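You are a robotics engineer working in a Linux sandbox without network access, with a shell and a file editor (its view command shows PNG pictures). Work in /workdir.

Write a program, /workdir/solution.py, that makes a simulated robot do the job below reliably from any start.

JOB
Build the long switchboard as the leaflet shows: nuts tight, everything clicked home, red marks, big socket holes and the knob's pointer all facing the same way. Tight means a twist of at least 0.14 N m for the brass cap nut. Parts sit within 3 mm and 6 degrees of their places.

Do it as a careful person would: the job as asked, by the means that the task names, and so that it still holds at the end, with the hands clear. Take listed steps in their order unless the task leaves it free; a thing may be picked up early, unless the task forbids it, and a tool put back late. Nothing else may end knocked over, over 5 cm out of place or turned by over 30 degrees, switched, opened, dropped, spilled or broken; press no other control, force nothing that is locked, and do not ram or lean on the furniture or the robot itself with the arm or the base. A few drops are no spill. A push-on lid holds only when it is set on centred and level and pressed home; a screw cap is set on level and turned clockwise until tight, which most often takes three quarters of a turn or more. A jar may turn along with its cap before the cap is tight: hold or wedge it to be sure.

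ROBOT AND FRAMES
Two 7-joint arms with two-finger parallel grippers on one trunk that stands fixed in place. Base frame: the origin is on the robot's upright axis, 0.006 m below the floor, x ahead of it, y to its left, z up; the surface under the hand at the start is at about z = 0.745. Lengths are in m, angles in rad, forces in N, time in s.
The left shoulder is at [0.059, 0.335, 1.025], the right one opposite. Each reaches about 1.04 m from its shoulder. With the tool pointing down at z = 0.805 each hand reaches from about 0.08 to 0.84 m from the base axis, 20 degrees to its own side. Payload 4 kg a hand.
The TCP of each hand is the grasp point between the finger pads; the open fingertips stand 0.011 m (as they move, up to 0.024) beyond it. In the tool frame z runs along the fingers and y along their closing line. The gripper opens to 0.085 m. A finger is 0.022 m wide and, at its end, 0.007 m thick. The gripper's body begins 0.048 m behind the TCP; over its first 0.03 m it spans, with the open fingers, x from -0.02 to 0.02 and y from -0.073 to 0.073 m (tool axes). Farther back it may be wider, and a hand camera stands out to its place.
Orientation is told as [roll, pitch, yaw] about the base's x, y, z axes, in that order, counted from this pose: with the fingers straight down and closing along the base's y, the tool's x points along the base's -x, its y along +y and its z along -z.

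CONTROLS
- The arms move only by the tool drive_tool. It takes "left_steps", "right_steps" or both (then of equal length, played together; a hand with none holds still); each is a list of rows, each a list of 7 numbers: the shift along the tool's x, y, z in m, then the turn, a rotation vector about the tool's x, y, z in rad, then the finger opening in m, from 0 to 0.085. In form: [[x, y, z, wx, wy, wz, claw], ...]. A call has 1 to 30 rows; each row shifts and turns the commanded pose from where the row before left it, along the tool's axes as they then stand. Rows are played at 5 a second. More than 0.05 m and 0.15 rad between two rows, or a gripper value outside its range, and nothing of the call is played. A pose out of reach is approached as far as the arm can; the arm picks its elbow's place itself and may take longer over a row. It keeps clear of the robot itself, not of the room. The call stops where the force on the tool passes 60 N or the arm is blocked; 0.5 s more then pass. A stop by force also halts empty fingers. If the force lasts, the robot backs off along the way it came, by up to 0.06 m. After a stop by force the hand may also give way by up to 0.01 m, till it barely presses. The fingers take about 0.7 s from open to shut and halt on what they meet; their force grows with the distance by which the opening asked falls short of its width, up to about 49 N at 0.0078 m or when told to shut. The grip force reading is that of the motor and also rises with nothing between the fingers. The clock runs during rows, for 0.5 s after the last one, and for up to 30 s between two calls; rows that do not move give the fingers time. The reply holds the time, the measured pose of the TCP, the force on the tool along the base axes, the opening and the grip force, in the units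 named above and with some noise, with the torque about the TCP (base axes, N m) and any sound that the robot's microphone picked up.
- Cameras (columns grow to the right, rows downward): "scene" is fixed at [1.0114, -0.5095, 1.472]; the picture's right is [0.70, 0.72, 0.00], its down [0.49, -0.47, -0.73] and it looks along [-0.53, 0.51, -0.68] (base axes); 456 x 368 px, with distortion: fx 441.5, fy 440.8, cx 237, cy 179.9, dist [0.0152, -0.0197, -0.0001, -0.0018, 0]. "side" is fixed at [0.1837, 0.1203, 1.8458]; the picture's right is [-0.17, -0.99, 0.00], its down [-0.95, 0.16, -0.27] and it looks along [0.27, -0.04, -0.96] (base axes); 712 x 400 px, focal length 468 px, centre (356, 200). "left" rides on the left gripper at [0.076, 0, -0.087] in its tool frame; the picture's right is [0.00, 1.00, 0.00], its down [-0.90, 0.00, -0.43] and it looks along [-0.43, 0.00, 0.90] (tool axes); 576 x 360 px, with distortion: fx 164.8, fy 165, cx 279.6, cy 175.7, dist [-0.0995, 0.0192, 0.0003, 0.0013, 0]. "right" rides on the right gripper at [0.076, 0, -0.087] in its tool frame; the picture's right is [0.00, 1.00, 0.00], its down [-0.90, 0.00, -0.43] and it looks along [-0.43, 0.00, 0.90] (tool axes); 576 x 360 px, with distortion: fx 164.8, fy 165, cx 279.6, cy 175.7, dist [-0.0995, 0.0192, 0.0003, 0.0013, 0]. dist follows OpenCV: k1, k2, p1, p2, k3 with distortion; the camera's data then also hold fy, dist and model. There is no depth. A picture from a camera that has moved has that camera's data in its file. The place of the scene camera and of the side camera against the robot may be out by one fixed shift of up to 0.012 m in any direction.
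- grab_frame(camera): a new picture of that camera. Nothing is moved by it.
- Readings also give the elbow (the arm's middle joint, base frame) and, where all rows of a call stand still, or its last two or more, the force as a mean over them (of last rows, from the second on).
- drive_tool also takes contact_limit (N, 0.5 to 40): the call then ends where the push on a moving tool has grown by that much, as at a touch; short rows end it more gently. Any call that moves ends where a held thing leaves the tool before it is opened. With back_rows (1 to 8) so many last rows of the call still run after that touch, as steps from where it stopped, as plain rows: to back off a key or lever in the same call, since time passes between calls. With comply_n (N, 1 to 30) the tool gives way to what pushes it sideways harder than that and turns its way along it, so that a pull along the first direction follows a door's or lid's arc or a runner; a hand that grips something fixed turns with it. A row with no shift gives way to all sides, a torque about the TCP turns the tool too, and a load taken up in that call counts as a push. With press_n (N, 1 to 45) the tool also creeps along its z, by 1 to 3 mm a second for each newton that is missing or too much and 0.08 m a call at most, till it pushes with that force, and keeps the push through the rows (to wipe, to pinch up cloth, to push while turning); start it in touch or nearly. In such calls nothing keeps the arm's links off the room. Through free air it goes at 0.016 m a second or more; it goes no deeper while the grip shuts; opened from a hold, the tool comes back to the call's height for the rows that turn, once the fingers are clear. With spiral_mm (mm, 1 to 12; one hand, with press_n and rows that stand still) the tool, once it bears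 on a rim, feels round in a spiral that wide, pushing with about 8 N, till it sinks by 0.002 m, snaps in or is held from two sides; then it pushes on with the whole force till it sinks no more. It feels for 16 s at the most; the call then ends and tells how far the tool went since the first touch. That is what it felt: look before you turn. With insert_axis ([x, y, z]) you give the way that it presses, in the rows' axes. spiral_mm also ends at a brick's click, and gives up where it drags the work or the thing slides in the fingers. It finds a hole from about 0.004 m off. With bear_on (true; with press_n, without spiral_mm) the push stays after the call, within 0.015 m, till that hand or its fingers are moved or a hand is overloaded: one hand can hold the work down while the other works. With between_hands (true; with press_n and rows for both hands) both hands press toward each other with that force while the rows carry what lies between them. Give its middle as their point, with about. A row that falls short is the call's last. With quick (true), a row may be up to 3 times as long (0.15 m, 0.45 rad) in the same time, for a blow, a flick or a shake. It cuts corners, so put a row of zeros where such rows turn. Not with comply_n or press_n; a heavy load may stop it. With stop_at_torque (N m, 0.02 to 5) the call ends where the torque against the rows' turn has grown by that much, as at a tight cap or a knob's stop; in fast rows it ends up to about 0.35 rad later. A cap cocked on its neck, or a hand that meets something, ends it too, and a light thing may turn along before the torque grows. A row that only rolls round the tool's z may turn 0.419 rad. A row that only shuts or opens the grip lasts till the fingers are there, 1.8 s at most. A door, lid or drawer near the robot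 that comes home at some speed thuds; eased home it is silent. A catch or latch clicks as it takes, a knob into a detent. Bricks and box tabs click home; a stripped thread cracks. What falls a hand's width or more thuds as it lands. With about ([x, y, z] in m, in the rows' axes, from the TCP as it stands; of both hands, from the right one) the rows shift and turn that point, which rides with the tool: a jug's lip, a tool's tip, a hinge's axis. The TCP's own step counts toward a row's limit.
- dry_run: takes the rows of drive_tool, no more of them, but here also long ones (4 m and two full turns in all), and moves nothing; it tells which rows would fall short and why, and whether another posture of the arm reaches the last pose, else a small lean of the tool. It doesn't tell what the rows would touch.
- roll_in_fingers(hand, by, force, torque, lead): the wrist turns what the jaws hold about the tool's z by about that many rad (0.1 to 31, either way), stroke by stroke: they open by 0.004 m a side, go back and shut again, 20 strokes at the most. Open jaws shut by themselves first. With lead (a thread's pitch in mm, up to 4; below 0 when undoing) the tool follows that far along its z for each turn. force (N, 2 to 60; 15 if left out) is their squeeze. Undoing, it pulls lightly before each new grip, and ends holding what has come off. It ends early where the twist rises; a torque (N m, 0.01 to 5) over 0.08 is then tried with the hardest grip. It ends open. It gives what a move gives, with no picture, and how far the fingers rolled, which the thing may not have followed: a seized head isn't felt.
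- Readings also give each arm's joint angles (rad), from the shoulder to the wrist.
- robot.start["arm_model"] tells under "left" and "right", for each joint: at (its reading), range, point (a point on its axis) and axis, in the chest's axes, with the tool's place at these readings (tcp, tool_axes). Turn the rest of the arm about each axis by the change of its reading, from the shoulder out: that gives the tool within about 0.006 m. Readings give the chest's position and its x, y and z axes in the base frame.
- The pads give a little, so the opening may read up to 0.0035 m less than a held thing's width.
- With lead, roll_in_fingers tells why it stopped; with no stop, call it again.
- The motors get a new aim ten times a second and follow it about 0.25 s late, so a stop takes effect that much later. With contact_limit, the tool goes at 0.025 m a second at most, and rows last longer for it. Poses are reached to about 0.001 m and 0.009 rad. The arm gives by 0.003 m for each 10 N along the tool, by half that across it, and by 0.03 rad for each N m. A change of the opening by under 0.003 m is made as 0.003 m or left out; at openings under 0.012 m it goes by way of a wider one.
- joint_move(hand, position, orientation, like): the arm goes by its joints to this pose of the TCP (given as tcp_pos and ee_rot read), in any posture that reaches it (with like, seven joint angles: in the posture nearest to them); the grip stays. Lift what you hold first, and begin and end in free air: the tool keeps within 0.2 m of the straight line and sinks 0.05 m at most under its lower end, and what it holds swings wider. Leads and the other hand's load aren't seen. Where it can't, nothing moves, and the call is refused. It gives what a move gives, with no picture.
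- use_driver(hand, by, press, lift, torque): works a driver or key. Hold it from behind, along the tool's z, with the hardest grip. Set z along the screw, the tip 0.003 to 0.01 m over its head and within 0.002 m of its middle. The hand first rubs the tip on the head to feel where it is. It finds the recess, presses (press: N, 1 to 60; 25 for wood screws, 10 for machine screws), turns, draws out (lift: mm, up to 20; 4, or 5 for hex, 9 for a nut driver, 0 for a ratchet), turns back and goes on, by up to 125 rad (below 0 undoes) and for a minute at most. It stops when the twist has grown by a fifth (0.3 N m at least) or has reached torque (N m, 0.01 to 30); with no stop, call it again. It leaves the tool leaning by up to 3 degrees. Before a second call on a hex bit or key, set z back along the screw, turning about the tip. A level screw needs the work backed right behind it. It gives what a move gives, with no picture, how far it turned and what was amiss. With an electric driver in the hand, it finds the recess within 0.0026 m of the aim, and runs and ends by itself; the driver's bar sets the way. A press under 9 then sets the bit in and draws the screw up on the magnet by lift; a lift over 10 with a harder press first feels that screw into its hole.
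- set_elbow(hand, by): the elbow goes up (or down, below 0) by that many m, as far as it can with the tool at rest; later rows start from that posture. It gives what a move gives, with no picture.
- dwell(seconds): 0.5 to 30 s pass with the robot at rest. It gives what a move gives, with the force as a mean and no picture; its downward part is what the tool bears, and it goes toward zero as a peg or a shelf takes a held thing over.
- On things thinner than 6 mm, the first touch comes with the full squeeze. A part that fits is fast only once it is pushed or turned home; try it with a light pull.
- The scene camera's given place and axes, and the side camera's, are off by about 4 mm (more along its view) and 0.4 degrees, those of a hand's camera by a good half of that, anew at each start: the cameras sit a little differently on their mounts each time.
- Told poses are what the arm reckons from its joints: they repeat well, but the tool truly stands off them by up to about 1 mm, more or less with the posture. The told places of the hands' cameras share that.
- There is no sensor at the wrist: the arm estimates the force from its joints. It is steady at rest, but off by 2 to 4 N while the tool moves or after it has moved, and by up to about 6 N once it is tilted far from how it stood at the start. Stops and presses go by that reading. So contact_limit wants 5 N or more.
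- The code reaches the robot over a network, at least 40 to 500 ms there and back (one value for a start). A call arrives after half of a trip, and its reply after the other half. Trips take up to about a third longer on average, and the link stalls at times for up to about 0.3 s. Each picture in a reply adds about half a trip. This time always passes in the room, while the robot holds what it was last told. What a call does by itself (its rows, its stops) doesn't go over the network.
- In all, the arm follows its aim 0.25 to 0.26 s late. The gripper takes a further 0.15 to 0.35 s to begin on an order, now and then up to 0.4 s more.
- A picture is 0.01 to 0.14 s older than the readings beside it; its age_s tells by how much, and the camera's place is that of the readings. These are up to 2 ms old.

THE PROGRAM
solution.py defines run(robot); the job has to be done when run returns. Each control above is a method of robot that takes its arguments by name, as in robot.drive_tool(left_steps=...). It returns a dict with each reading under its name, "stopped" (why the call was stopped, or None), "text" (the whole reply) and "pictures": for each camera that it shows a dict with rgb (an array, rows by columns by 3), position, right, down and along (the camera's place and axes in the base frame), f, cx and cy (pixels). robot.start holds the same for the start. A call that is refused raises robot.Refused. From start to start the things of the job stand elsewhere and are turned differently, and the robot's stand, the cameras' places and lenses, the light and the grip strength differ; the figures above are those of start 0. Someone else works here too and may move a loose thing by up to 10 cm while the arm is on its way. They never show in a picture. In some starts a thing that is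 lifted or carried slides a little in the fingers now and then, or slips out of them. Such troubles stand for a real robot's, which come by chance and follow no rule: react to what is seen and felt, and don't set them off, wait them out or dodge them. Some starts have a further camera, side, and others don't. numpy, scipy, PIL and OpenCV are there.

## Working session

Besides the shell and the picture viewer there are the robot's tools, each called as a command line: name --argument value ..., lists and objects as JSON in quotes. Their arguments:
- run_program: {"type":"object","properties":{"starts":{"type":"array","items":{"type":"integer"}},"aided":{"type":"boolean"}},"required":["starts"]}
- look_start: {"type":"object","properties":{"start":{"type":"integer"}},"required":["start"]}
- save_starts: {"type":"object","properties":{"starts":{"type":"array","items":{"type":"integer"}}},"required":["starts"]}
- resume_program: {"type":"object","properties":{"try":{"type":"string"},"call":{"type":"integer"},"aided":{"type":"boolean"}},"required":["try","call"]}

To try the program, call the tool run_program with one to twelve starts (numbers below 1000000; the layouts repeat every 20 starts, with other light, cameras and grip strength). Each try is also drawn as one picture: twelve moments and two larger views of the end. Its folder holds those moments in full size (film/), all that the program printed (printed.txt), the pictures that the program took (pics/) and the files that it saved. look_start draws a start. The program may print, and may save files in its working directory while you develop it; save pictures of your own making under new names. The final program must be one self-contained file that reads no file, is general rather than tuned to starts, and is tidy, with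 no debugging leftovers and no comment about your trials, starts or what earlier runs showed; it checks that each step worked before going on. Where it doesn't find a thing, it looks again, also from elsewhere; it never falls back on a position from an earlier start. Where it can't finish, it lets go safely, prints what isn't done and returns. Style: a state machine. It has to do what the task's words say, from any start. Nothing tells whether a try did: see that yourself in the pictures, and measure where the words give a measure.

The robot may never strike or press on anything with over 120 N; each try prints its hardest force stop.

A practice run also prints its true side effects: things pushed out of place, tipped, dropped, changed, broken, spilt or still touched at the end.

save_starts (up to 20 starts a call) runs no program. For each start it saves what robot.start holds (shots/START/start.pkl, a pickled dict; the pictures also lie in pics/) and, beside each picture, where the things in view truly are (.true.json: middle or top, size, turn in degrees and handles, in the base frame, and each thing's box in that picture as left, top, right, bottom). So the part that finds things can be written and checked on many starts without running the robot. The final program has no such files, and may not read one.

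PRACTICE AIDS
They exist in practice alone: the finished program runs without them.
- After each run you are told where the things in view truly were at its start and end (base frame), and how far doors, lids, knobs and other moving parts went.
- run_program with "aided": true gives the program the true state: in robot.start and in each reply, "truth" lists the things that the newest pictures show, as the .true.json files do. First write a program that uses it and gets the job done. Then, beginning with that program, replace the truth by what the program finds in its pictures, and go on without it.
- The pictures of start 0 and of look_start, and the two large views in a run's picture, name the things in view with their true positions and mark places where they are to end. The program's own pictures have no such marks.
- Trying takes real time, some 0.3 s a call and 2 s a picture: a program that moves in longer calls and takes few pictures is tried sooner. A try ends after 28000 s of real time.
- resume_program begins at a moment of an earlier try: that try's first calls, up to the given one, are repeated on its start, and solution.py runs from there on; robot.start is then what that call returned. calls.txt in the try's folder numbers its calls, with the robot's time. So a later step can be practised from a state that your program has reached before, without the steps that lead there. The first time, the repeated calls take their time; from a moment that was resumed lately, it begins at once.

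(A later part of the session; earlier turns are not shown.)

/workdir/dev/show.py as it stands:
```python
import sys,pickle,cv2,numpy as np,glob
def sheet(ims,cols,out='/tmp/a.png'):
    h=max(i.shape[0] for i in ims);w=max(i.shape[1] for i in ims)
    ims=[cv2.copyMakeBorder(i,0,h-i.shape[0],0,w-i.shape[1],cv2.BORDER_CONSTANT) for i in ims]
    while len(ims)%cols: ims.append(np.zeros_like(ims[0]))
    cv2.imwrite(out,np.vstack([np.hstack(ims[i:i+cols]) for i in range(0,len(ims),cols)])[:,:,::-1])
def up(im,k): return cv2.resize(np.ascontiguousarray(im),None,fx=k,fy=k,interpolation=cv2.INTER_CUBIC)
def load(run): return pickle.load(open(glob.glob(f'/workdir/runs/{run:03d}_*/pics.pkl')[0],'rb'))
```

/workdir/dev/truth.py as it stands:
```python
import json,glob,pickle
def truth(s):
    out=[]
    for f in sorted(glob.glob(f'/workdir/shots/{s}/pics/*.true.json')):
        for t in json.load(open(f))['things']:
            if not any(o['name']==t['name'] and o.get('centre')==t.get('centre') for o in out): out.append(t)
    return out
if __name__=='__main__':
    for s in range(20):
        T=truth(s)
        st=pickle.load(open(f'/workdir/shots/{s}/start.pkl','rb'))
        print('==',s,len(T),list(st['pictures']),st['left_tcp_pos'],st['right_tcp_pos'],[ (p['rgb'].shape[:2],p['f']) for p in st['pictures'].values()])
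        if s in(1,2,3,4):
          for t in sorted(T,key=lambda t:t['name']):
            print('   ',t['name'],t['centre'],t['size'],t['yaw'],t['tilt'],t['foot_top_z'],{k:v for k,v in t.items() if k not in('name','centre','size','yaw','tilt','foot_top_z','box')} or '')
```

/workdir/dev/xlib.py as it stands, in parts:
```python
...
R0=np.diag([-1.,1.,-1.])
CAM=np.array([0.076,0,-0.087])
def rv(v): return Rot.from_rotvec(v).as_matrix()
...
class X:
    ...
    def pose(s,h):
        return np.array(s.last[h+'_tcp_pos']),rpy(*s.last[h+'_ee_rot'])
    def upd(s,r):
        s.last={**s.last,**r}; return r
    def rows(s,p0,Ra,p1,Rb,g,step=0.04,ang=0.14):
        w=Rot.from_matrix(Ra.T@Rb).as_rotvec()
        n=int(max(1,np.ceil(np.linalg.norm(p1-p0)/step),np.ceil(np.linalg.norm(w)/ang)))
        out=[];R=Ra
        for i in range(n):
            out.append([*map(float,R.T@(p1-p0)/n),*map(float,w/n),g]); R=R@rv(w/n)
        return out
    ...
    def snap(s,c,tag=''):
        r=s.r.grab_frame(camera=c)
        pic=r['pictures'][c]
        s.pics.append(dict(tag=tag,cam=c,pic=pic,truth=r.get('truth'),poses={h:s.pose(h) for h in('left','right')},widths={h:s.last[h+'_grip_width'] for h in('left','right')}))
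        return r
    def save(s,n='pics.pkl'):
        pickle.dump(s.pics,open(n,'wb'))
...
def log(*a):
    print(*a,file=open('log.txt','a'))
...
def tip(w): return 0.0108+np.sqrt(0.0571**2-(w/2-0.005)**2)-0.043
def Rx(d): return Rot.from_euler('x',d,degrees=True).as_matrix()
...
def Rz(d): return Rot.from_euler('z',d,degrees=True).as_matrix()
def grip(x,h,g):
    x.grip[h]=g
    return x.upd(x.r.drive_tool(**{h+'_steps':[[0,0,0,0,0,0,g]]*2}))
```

View /tmp/a.png

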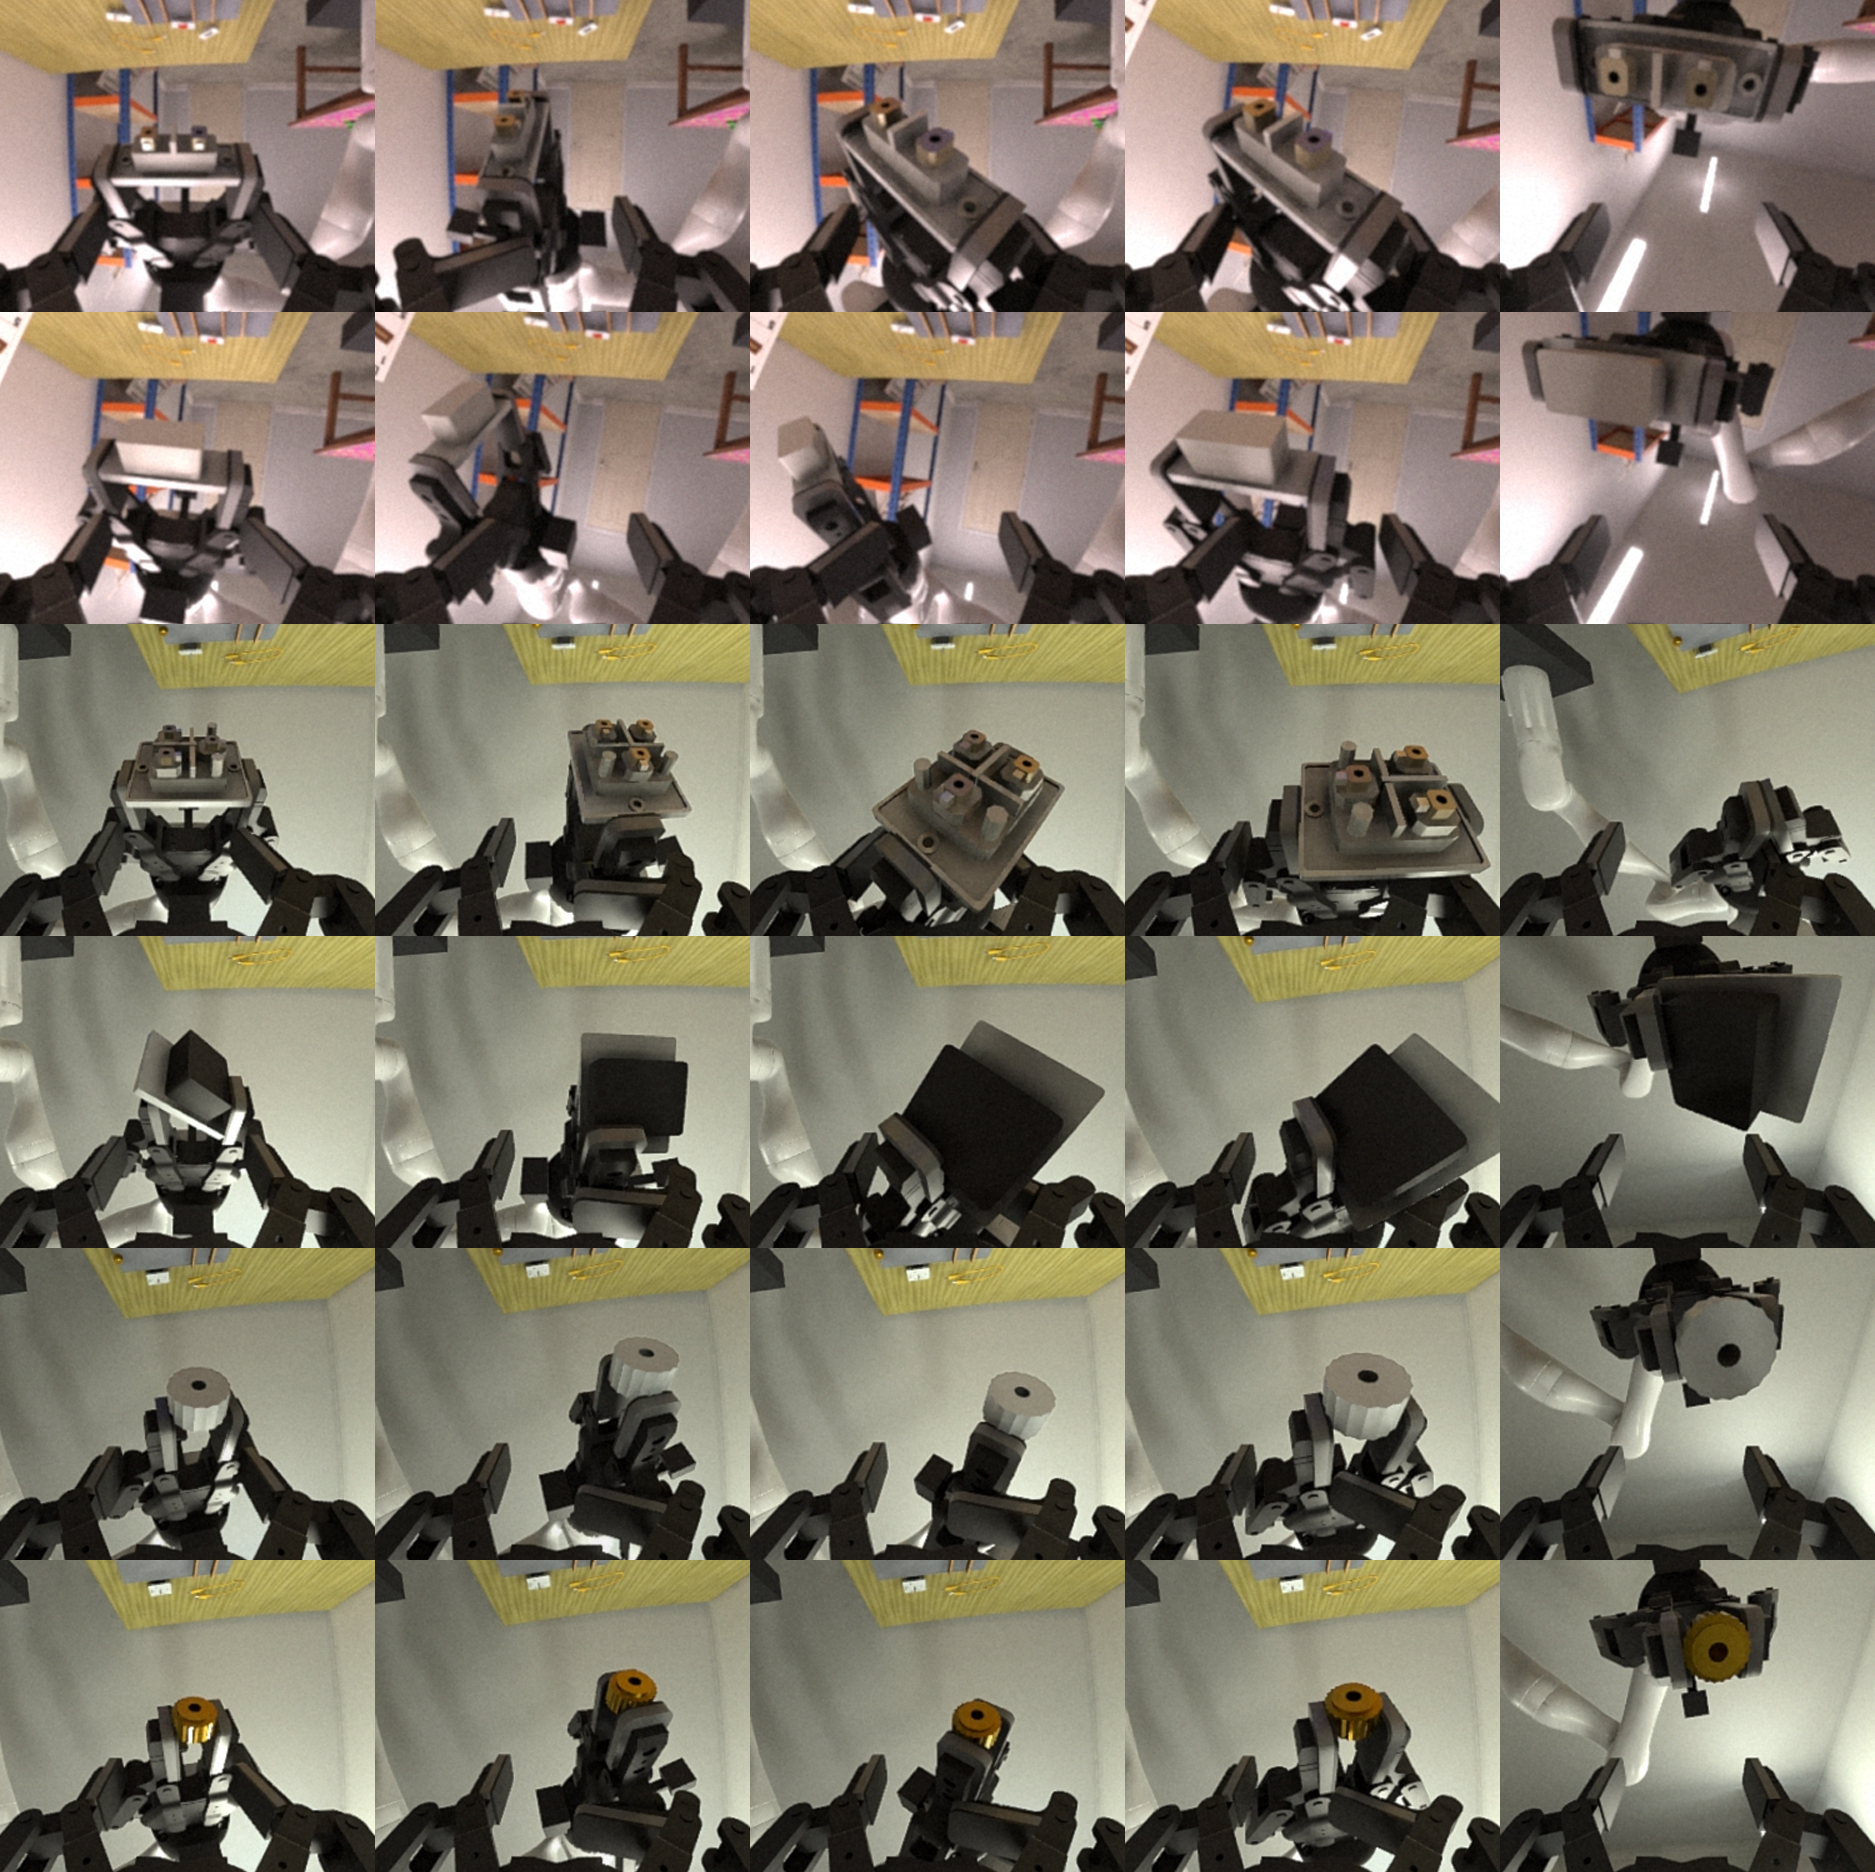

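View /tmp/b.png

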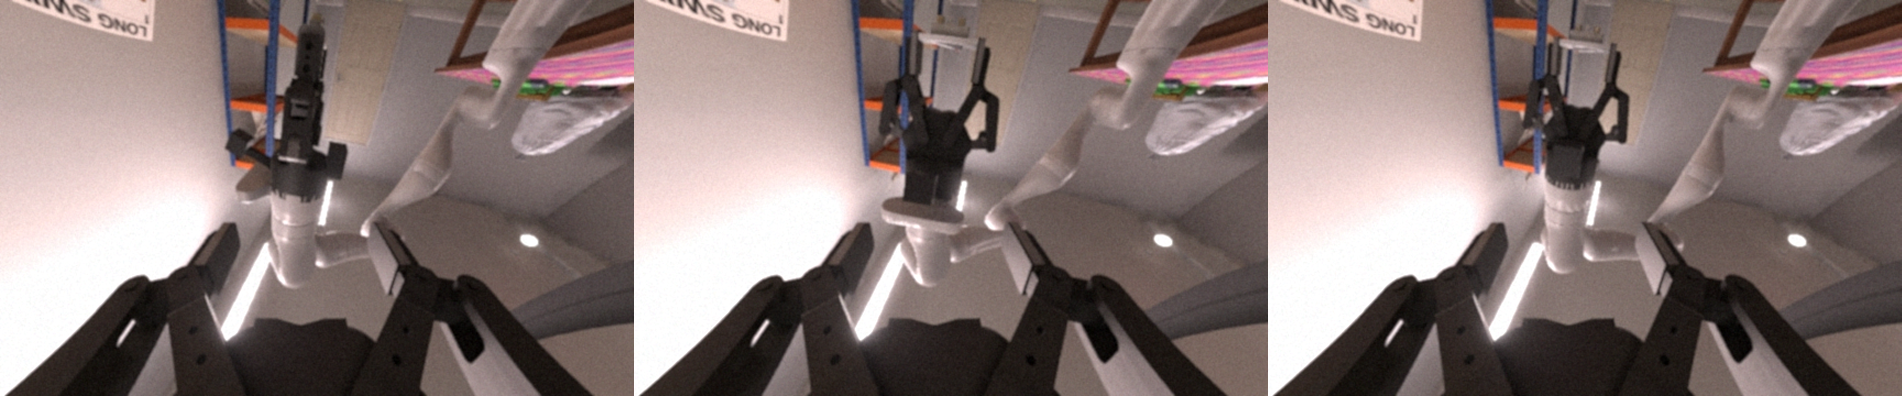

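```bash
cd /workdir
python3 - <<'E'
import sys; sys.path.insert(0,'dev')
from truth import truth
import numpy as np, collections
D=collections.defaultdict(list)
for s in range(20):
    T=truth(s); p=[t for t in T if 'plate' in t['name']][0]
    a=np.radians(p['yaw']); k=p['size'][0]/0.352
    for t in T:
        d=np.array(t['centre'])-p['centre']
        D[t['name']].append([d[0]*np.cos(a)+d[1]*np.sin(a),-d[0]*np.sin(a)+d[1]*np.cos(a),*t['centre'][:2],*(np.array(t['size'])/k),d[2]/k])
np.set_printoptions(precision=4,suppress=True,linewidth=200)
for n,v in D.items():
    v=np.array(v); print(n,len(v),'min',v[:,:4].min(0).round(3),'max',v[:,:4].max(0).round(3),'size',v[:,4:].mean(0))
E
```

```text
long cover plate 20 min [ 0.     0.     0.357 -0.116] max [0.    0.    0.614 0.102] size [0.352  0.0762 0.0031 0.    ]
brass cap nut 40 min [ 0.245 -0.104  0.291 -0.519] max [ 0.42   0.209  0.764 -0.148] size [ 0.0187  0.0187  0.0136 -0.0132]
clip-in socket 40 min [ 0.142 -0.095  0.328 -0.478] max [ 0.421  0.201  0.853 -0.08 ] size [ 0.044   0.0547  0.0207 -0.007 ]
clip-in switch 100 min [-0.463 -0.112  0.23  -0.102] max [-0.009  0.229  0.775  0.554] size [ 0.0218  0.0547  0.0235 -0.0084]
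fuse holder 20 min [-0.469 -0.119  0.288  0.172] max [-0.151  0.155  0.671  0.526] size [ 0.0218  0.0547  0.0207 -0.0138]
pilot lamp module 20 min [-0.469 -0.1    0.26   0.128] max [-0.16   0.19   0.754  0.543] size [ 0.0218  0.0547  0.0235 -0.0111]
fan speed module 20 min [ 0.259 -0.032  0.374 -0.475] max [ 0.444  0.198  0.763 -0.248] size [ 0.044   0.0547  0.0332 -0.0026]
fuse carrier 20 min [-0.06  -0.106  0.28  -0.542] max [0.458 0.149 0.708 0.062] size [ 0.0136  0.0312  0.0274 -0.016 ]
fan speed knob 20 min [ 0.238 -0.107  0.365 -0.486] max [ 0.413  0.204  0.672 -0.176] size [ 0.0258  0.0258  0.0156 -0.0108]
long varnished back box 14 min [-0.002  0.104  0.476 -0.129] max [0.001 0.112 0.625 0.113] size [0.349  0.0732 0.0585 0.0143]
switchboard kit board 5 min [-0.001  0.047  0.512 -0.029] max [0.001 0.049 0.661 0.083] size [ 0.8416  0.2504  0.0292 -0.0121]
switchboard leaflet 1 min [-0.111  0.325  0.673  0.204] max [-0.111  0.325  0.673  0.204] size [0.4428 0.2034 0.2797 0.1125]
```

```bash
cd /workdir; cat >> dev/xlib.py <<'E'
def yaw_of(x,h):
    p,R=x.pose(h); q=x.last[h+'_joint angles']
    y=np.degrees(np.arctan2(-R[0,1],R[1,1]))
    est=180-np.degrees(q[6])+np.degrees(np.arctan2(p[1]-(0.335 if h=='left' else -0.335),p[0]-0.06))
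    return y+360*np.round((est-y)/360)
def both(x,T,g=None,quick=False):
    """T: hand->(p,yaw deg, tiltR)"""
    st={h:(*x.pose(h),yaw_of(x,h)) for h in T}; n=1; k=2 if quick else 1
    W={}
    for h,(p,y,Rt) in T.items():
        p0,Ra,y0=st[h]
        W[h]=(Rot.from_matrix((Rz(y0)@R0).T@Ra).as_rotvec(),Rot.from_matrix(Rt).as_rotvec())
        n=max(n,np.linalg.norm(p-p0)/0.048/k,(abs(np.radians(y-y0))+np.linalg.norm(W[h][1]-W[h][0]))/0.145/k)
    n=int(np.ceil(n)); rows={}
    for h,(p,y,Rt) in T.items():
        p0,Ra,y0=st[h]; rows[h]=[]
        if g is not None: x.grip[h]=g
        for i in range(1,n+1):
            t=i/n; Rb=Rz(y0+(y-y0)*t)@R0@rv(W[h][0]*(1-t)+W[h][1]*t)
            rows[h].append([*map(float,Ra.T@(p-p0)/n),*map(float,Rot.from_matrix(Ra.T@Rb).as_rotvec()),x.grip[h]]); Ra=Rb
    for i in range(0,n,30):
        r=x.upd(x.r.drive_tool(**{h+'_steps':rows[h][i:i+30] for h in T},**({'quick':True} if quick else {})))
        if r['stopped']: log('STOP',r['stopped']); break
    for h,(p,y,Rt) in T.items():
        p1,R1=x.pose(h)
        log(h,n,r['time_s'],'err',np.round((p1-p)*1000,1),np.round(np.degrees(Rot.from_matrix(R1@(Rz(y)@R0@Rt).T).as_rotvec()),1),r[h+'_joint angles'])
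E
cat > dev/e4.py <<'E'
def run(robot):
    x=X(robot); I=np.eye(3); log('t0',time.time())
    try:
        T0=robot.start['truth']
        pl=[t for t in T0 if 'plate' in t['name']][0]
        a=pl['yaw']; B=Rz(a); c=np.array(pl['centre'])-[0,0,0.0155]; a+=90
        def at(u,v,z,yaw,Rt=I):
            R=Rz(yaw+a)@R0@Rt
            return (c+B@[u,v,z]-R@CAM,yaw+a,Rt)
        for h in('left','right'):
            log(h,yaw_of(x,h))
        for h,sg in(('left',-1),('right',1)):
            if yaw_of(x,h)>180: log('wrapped',h)
        both(x,{'left':at(-0.25,0.05,0.30,180),'right':at(0.25,0.05,0.30,180)},quick=True)
        x.snap('left','high');x.snap('right','high')
        both(x,{'left':at(-0.53,0.0,0.22,270),'right':at(0.03,0.0,0.22,90)},quick=True)
        for i in range(9):
            v=(-0.02,0.12)[i%2]
            both(x,{'left':at(-0.53+i*0.0625,v,0.18,270),'right':at(0.03+i*0.0625,v,0.18,90)})
            x.snap('left','scan');x.snap('right','scan')
        for h,sg,y0 in(('left',-1,270),('right',1,90)):
            if h=='right':
                both(x,{'left':at(-0.35,0,0.25,90),'right':at(0.1,0.03,0.2,90)})
            both(x,{h:at(sg*0.1,0.02,0.2,y0)},g=0.055); grip(x,h,0.055); x.snap(h,'cal')
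            both(x,{h:at(sg*0.1,0.08,0.2,180,Rx(sg*30))},g=0.025,quick=True); x.snap(h,'cal')
            both(x,{h:at(-sg*0.06,0.02,0.2,360-y0)},g=0.085,quick=True); x.snap(h,'cal')
        log('t1',time.time())
    finally:
        x.pics.append(dict(tag='start',start={k:v for k,v in robot.start.items() if k!='pictures'}))
        x.save()
E
cat dev/xlib.py dev/e4.py > solution.py
```

```text
(no output)
```

run_program --starts '[3,19]' --aided true

```text
start 3: the program ran to its end; ended at 41 s after 46 calls; force stops 0; side effects: none; picture: runs/006_start3/film.png
truly, at the start (base frame, m): long cover plate middle [0.393, 0.05, 0.771], turned -88.0 degrees; brass cap nut middle [0.302, -0.331, 0.752], turned 56.0 degrees; brass cap nut middle [0.365, -0.302, 0.763], turned -136.0 degrees; clip-in socket middle [0.504, -0.166, 0.768], turned -88.0 degrees; clip-in socket middle [0.587, -0.341, 0.761], turned 104.0 degrees; clip-in switch middle [0.485, 0.421, 0.769], turned -88.0 degrees; clip-in switch middle [0.528, 0.386, 0.768], turned -109.0 degrees; clip-in switch middle [0.578, 0.296, 0.754], turned 27.0 degrees; clip-in switch middle [0.49, 0.267, 0.769], turned -88.0 degrees; clip-in switch middle [0.565, 0.483, 0.756], turned -14.0 degrees; fuse holder middle [0.504, 0.513, 0.755], turned -166.0 degrees; pilot lamp module middle [0.297, 0.22, 0.756], turned 162.0 degrees; fan speed module middle [0.416, -0.368, 0.761], turned -2.0 degrees; fuse carrier middle [0.29, -0.034, 0.752], turned 144.0 degrees; fan speed knob middle [0.421, -0.3, 0.764], turned -63.0 degrees; long varnished back box middle [0.497, 0.053, 0.784], turned -88.0 degrees
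truly, at the end (base frame, m): long cover plate middle [0.393, 0.05, 0.771], turned -88.0 degrees; brass cap nut middle [0.302, -0.331, 0.752], turned 56.0 degrees; brass cap nut middle [0.365, -0.302, 0.763], turned -136.0 degrees; clip-in socket middle [0.504, -0.166, 0.768], turned -88.0 degrees; clip-in socket middle [0.587, -0.341, 0.761], turned 104.0 degrees; clip-in switch middle [0.485, 0.421, 0.769], turned -88.0 degrees; clip-in switch middle [0.528, 0.386, 0.768], turned -109.0 degrees; clip-in switch middle [0.578, 0.296, 0.754], turned 27.0 degrees; clip-in switch middle [0.49, 0.267, 0.769], turned -88.0 degrees; clip-in switch middle [0.565, 0.483, 0.756], turned -14.0 degrees; fuse holder middle [0.504, 0.513, 0.755], turned -166.0 degrees; pilot lamp module middle [0.297, 0.22, 0.756], turned 162.0 degrees; fan speed module middle [0.416, -0.368, 0.761], turned -2.0 degrees; fuse carrier middle [0.29, -0.034, 0.752], turned 144.0 degrees; fan speed knob middle [0.421, -0.3, 0.764], turned -63.0 degrees; switchboard kit board middle [0.44, 0.051, 0.759], turned -88.0 degrees

start 19: the program ran to its end; ended at 41 s after 46 calls; force stops 0; side effects: none; picture: runs/006_start19/film.png
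truly, at the start (base frame, m): long cover plate middle [0.481, -0.033, 0.769], turned -86.0 degrees; brass cap nut middle [0.406, -0.29, 0.749], turned 14.0 degrees; brass cap nut middle [0.493, -0.408, 0.761], turned 98.0 degrees; clip-in socket middle [0.607, -0.253, 0.766], turned -86.0 degrees; clip-in socket middle [0.612, -0.328, 0.766], turned 94.0 degrees; clip-in switch middle [0.563, 0.278, 0.763], turned -174.0 degrees; clip-in switch middle [0.663, 0.311, 0.754], turned 36.0 degrees; clip-in switch middle [0.661, 0.177, 0.751], turned 4.0 degrees; clip-in switch middle [0.573, 0.199, 0.768], turned -86.0 degrees; clip-in switch middle [0.639, 0.438, 0.754], turned -121.0 degrees; fuse holder middle [0.374, 0.172, 0.759], turned 74.0 degrees; pilot lamp module middle [0.472, 0.423, 0.752], turned 94.0 degrees; fan speed module middle [0.695, -0.283, 0.765], turned -134.0 degrees; fuse carrier middle [0.416, -0.086, 0.761], turned -75.0 degrees; fan speed knob middle [0.495, -0.321, 0.762], turned -12.0 degrees; switchboard kit board middle [0.53, -0.029, 0.757], turned -86.0 degrees
truly, at the end (base frame, m): long cover plate middle [0.481, -0.033, 0.769], turned -86.0 degrees; brass cap nut middle [0.406, -0.29, 0.749], turned 14.0 degrees; brass cap nut middle [0.493, -0.408, 0.761], turned 98.0 degrees; clip-in socket middle [0.607, -0.253, 0.766], turned -86.0 degrees; clip-in socket middle [0.612, -0.328, 0.766], turned 94.0 degrees; clip-in switch middle [0.563, 0.278, 0.763], turned -174.0 degrees; clip-in switch middle [0.663, 0.311, 0.754], turned 36.0 degrees; clip-in switch middle [0.661, 0.177, 0.751], turned 4.0 degrees; clip-in switch middle [0.573, 0.199, 0.768], turned -86.0 degrees; clip-in switch middle [0.639, 0.438, 0.754], turned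 -121.0 degrees; fuse holder middle [0.374, 0.172, 0.759], turned 74.0 degrees; pilot lamp module middle [0.472, 0.423, 0.752], turned 94.0 degrees; fan speed module middle [0.695, -0.283, 0.765], turned -134.0 degrees; fuse carrier middle [0.416, -0.086, 0.761], turned -75.0 degrees; fan speed knob middle [0.495, -0.321, 0.762], turned -12.0 degrees; switchboard kit board middle [0.53, -0.029, 0.757], turned -86.0 degrees
```

```bash
cd /workdir; cat runs/*6_start3/log.txt; grep -E "^t[01]|STOP" runs/*start19/log.txt
```

```text
t0 1799046758.1284547
left 360.0
right 0.0
wrapped left
left 11 2.4 err [66.  26.3 50.7] [ 0.   0.  80.8] [0.147, 0.166, 0.161, 1.768, -0.028, 1.211, -1.422]
right 11 2.4 err [32.1 35.4 43.8] [  0.3   0.1 -90.8] [-0.248, 1.229, -2.145, 1.703, 1.105, 2.047, 3.061]
left 4 4.6 err [-0.2  1.3 -0.5] [-0.5  0.1  0.2] [-0.271, 0.349, 0.316, 2.023, -0.159, 0.796, -0.929]
right 4 4.6 err [-1.4 -0.4 -1.2] [-0.7 -0.   0. ] [0.358, 1.374, -1.785, 1.365, 1.414, 1.831, 2.983]
left 1 5.5 err [ 0.5 -0.6  0.7] [ 0.5 -0.2  0.1] [-0.293, 0.391, 0.298, 2.143, -0.185, 0.623, -0.888]
right 1 5.5 err [ 0.7 -0.6  0.1] [ 0.4  0.  -0.1] [0.333, 1.393, -1.703, 1.475, 1.405, 1.712, 2.911]
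left 4 8.0 err [-70.6  27.6   0.6] [ 0.5 -0.1 -0.5] [-0.155, 0.48, 0.29, 1.977, -0.194, 0.705, -1.035]
right 4 8.0 err [-80.6  32.2  -0.5] [ 0.4  0.1 -0.2] [0.304, 1.574, -1.979, 1.396, 1.648, 1.963, 3.06]
left 3 10.1 err [ 0.3 -0.3 -0.2] [-0.2 -0.   0.1] [0.068, 0.333, 0.29, 2.251, -0.176, 0.578, -1.251]
right 3 10.1 err [ 0.3 -0.1  0.3] [ 0.1 -0.1 -0.2] [0.054, 1.426, -1.806, 1.806, 1.374, 1.763, 2.848]
left 4 12.8 err [-35.   15.2  -0.4] [-0.1  0.2  0.1] [0.18, 0.506, 0.276, 1.927, -0.202, 0.738, -1.393]
right 4 12.8 err [-69.3  26.9   0.4] [-0.   0.2 -0.1] [0.023, 1.621, -2.042, 1.672, 1.573, 2.046, 3.061]
left 3 14.9 err [-0.5 -0.5  0.8] [-0.1 -0.3  0.1] [0.468, 0.342, 0.283, 2.227, -0.169, 0.585, -1.669]
right 3 14.9 err [0.2 0.5 0.2] [-0.  -0.4 -0.1] [-0.265, 1.412, -1.854, 2.04, 1.304, 1.749, 2.925]
left 4 17.0 err [-70.6  28.1  -0.7] [0.  0.  0.1] [0.471, 0.476, 0.272, 1.984, -0.192, 0.703, -1.688]
right 4 17.0 err [-90.1  37.2   0.5] [-0.3 -0.1 -0.2] [-0.251, 1.62, -2.056, 1.916, 1.447, 2.047, 3.061]
left 3 19.1 err [-1.3  0.7 -0.1] [ 0.1 -0.1  0.1] [0.778, 0.436, 0.271, 2.059, -0.182, 0.668, -1.997]
right 3 19.1 err [-0.6  0.4 -0.2] [-0.2 -0.2 -0.2] [-0.522, 1.623, -2.112, 2.157, 1.3, 2.049, 3.058]
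left 4 20.8 err [-106.9   43.4   -0.2] [ 0.1  0.1 -0. ] [0.749, 0.503, 0.269, 1.932, -0.192, 0.733, -1.974]
right 4 20.8 err [-1.427e+02  5.780e+01 -1.000e-01] [-0.3 -0.2 -0.2] [-0.52, 1.621, -2.112, 2.155, 1.299, 2.051, 3.058]
left 3 22.4 err [21.2 73.6  0.4] [ 0.1 -0.1  0.1] [0.838, 0.524, 0.272, 1.89, -0.194, 0.754, -2.065]
right 3 22.4 err [ -5.8 122.3  -0.2] [-0.3 -0.1 -0.2] [-0.529, 1.623, -2.114, 2.159, 1.295, 2.051, 3.061]
left 1 24.7 err [-0.9  0.5 -0.5] [ 0.   0.  -0.4] [0.82, 0.513, 0.278, 1.824, -0.183, 0.831, -2.049]
left 8 28.7 err [-0.1 -0.3  0. ] [-0.2 -0.4  0.1] [-0.536, 0.674, -1.066, 2.145, 0.246, 0.408, -0.604]
left 8 31.4 err [ 0.7  0.  -0.6] [ 0.1  0.4 -0.1] [-0.016, 0.819, -1.1, 1.763, 0.812, 1.1, 0.173]
left 9 34.3 err [-2.   1.7 -0. ] [-0.2 -0.   0. ] [-1.351, 0.78, -1.494, 1.983, 0.834, 1.229, 1.07]
right 9 34.3 err [0.2 0.8 1.3] [-0.1 -0.  -0.1] [0.168, 1.391, -1.778, 1.511, 1.4, 1.787, 3.03]
right 1 35.7 err [ 0.6 -1.1 -0.5] [ 0.2 -0.1 -0.1] [0.161, 1.389, -1.778, 1.55, 1.393, 1.775, 2.997]
right 8 39.2 err [ 13.1  29.4 -10.8] [-22.8  19.1 -80.5] [0.232, 1.576, -2.047, 1.607, 1.609, 2.046, 3.063]
right 11 41.0 err [ -2.8 -12.1   1. ] [   4.5    1.3 -171.9] [0.23, 1.574, -2.047, 1.621, 1.611, 2.042, 3.061]
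t1 1799046801.529563
t0 1799046777.4612985
t1 1799046818.952015
```

```bash
cd /workdir/dev; python3 -c "
from show import *
P=pickle.load(open('../runs/006_start19/pics.pkl','rb'))
Q=pickle.load(open('../runs/006_start3/pics.pkl','rb'))
a=[up(p['pic']['rgb'][:290],1.5) for p in P if p['tag']=='scan' and p['cam']=='left'][1:5]
a+=[up(p['pic']['rgb'][:290],1.5) for p in Q if p['tag']=='scan' and p['cam']=='right'][6:8]
sheet(a,2)
"
```

```text
(no output)
```

View /tmp/a.png

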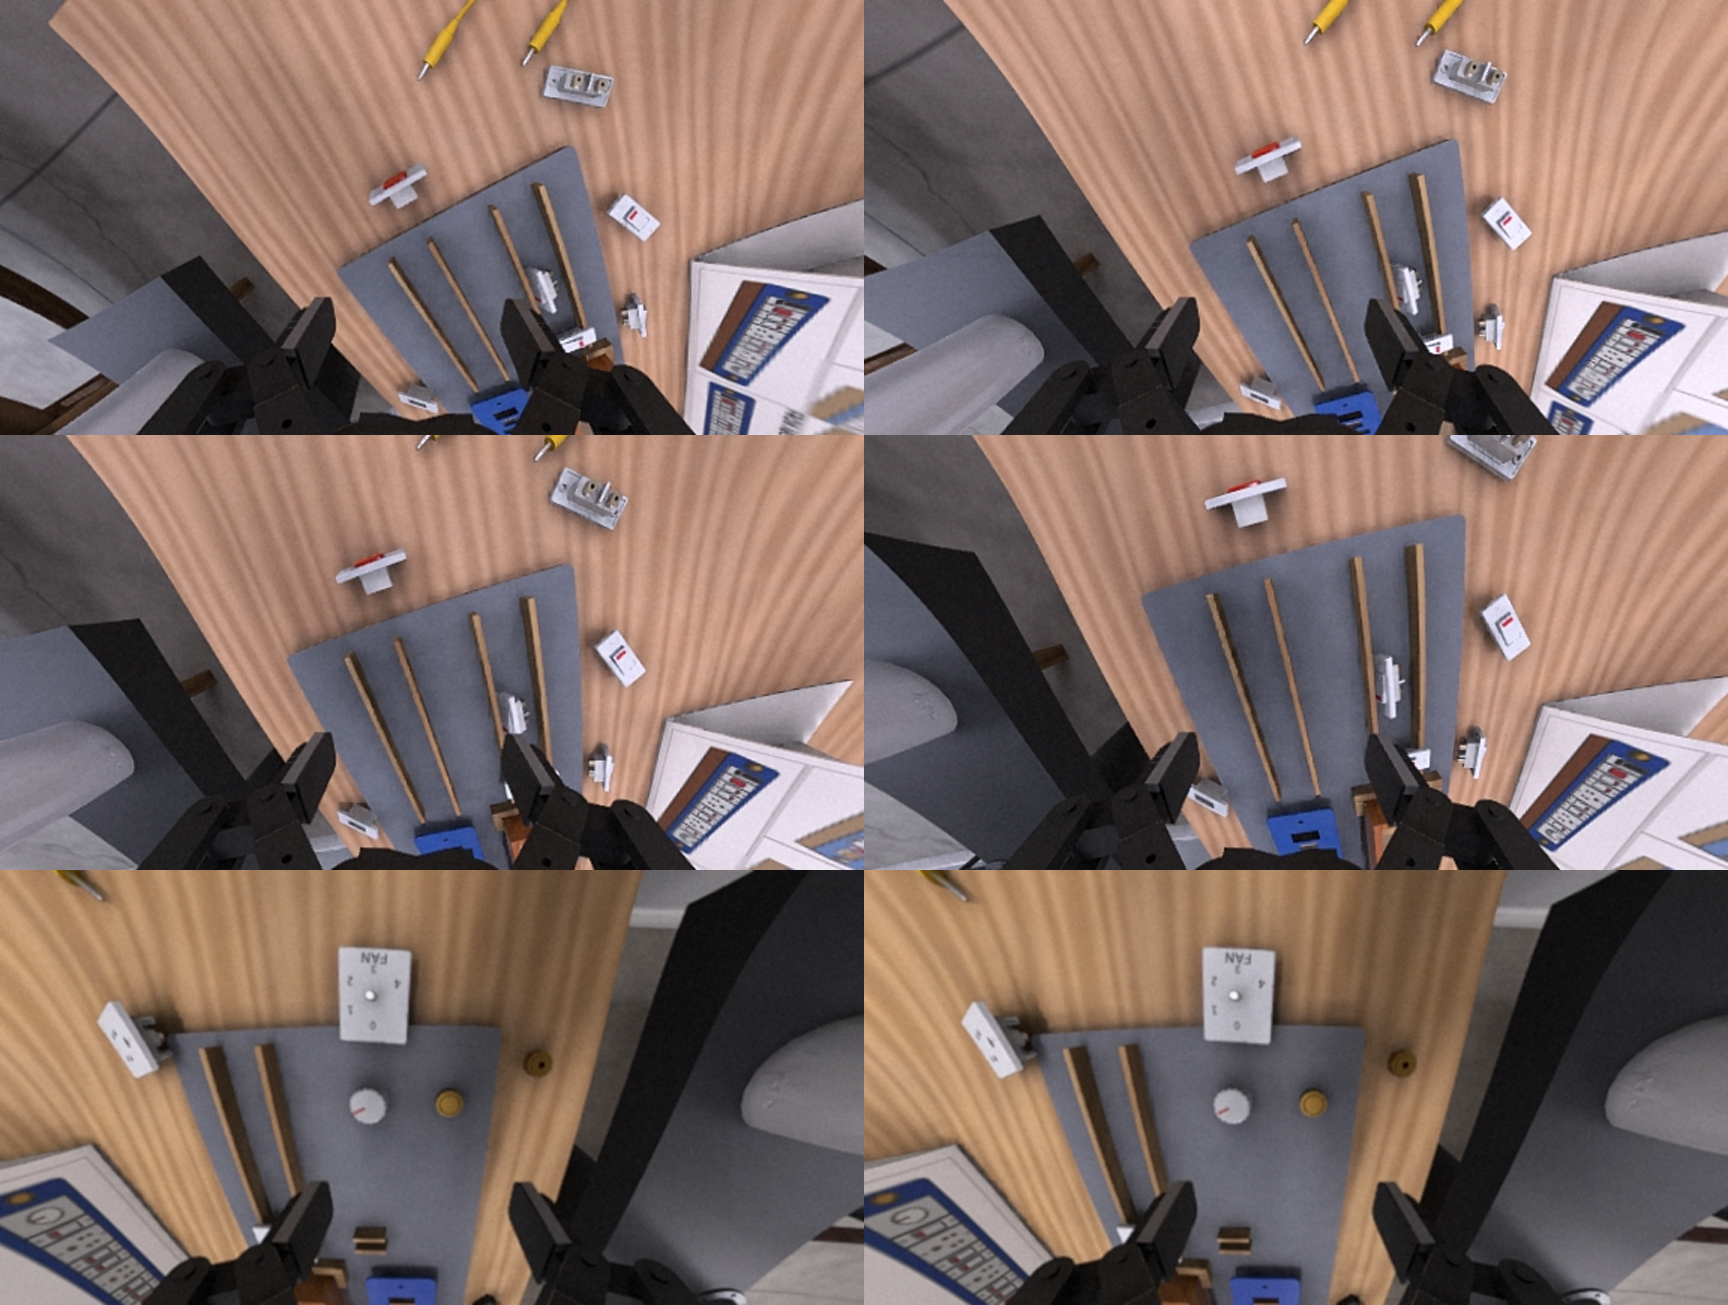

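```bash
cd /workdir; sed -i "s/est=180-np.degrees(q\[6\])+/est=180-(1 if h=='left' else -1)*np.degrees(q[6])+/" dev/xlib.py
python3 - <<'E'
s=open('dev/e4.py').read()
s=s.replace("            if yaw_of(x,h)>180: log('wrapped',h)","            r=x.upd(robot.set_elbow(hand=h,by=0.1)); log('elbow',r['time_s'],robot.start[h+'_joint angles'],r[h+'_joint angles'])")
s=s.replace("0.18,","0.17,")
open('dev/e4.py','w').write(s)
E
cat dev/xlib.py dev/e4.py > solution.py
```

```text
(no output)
```

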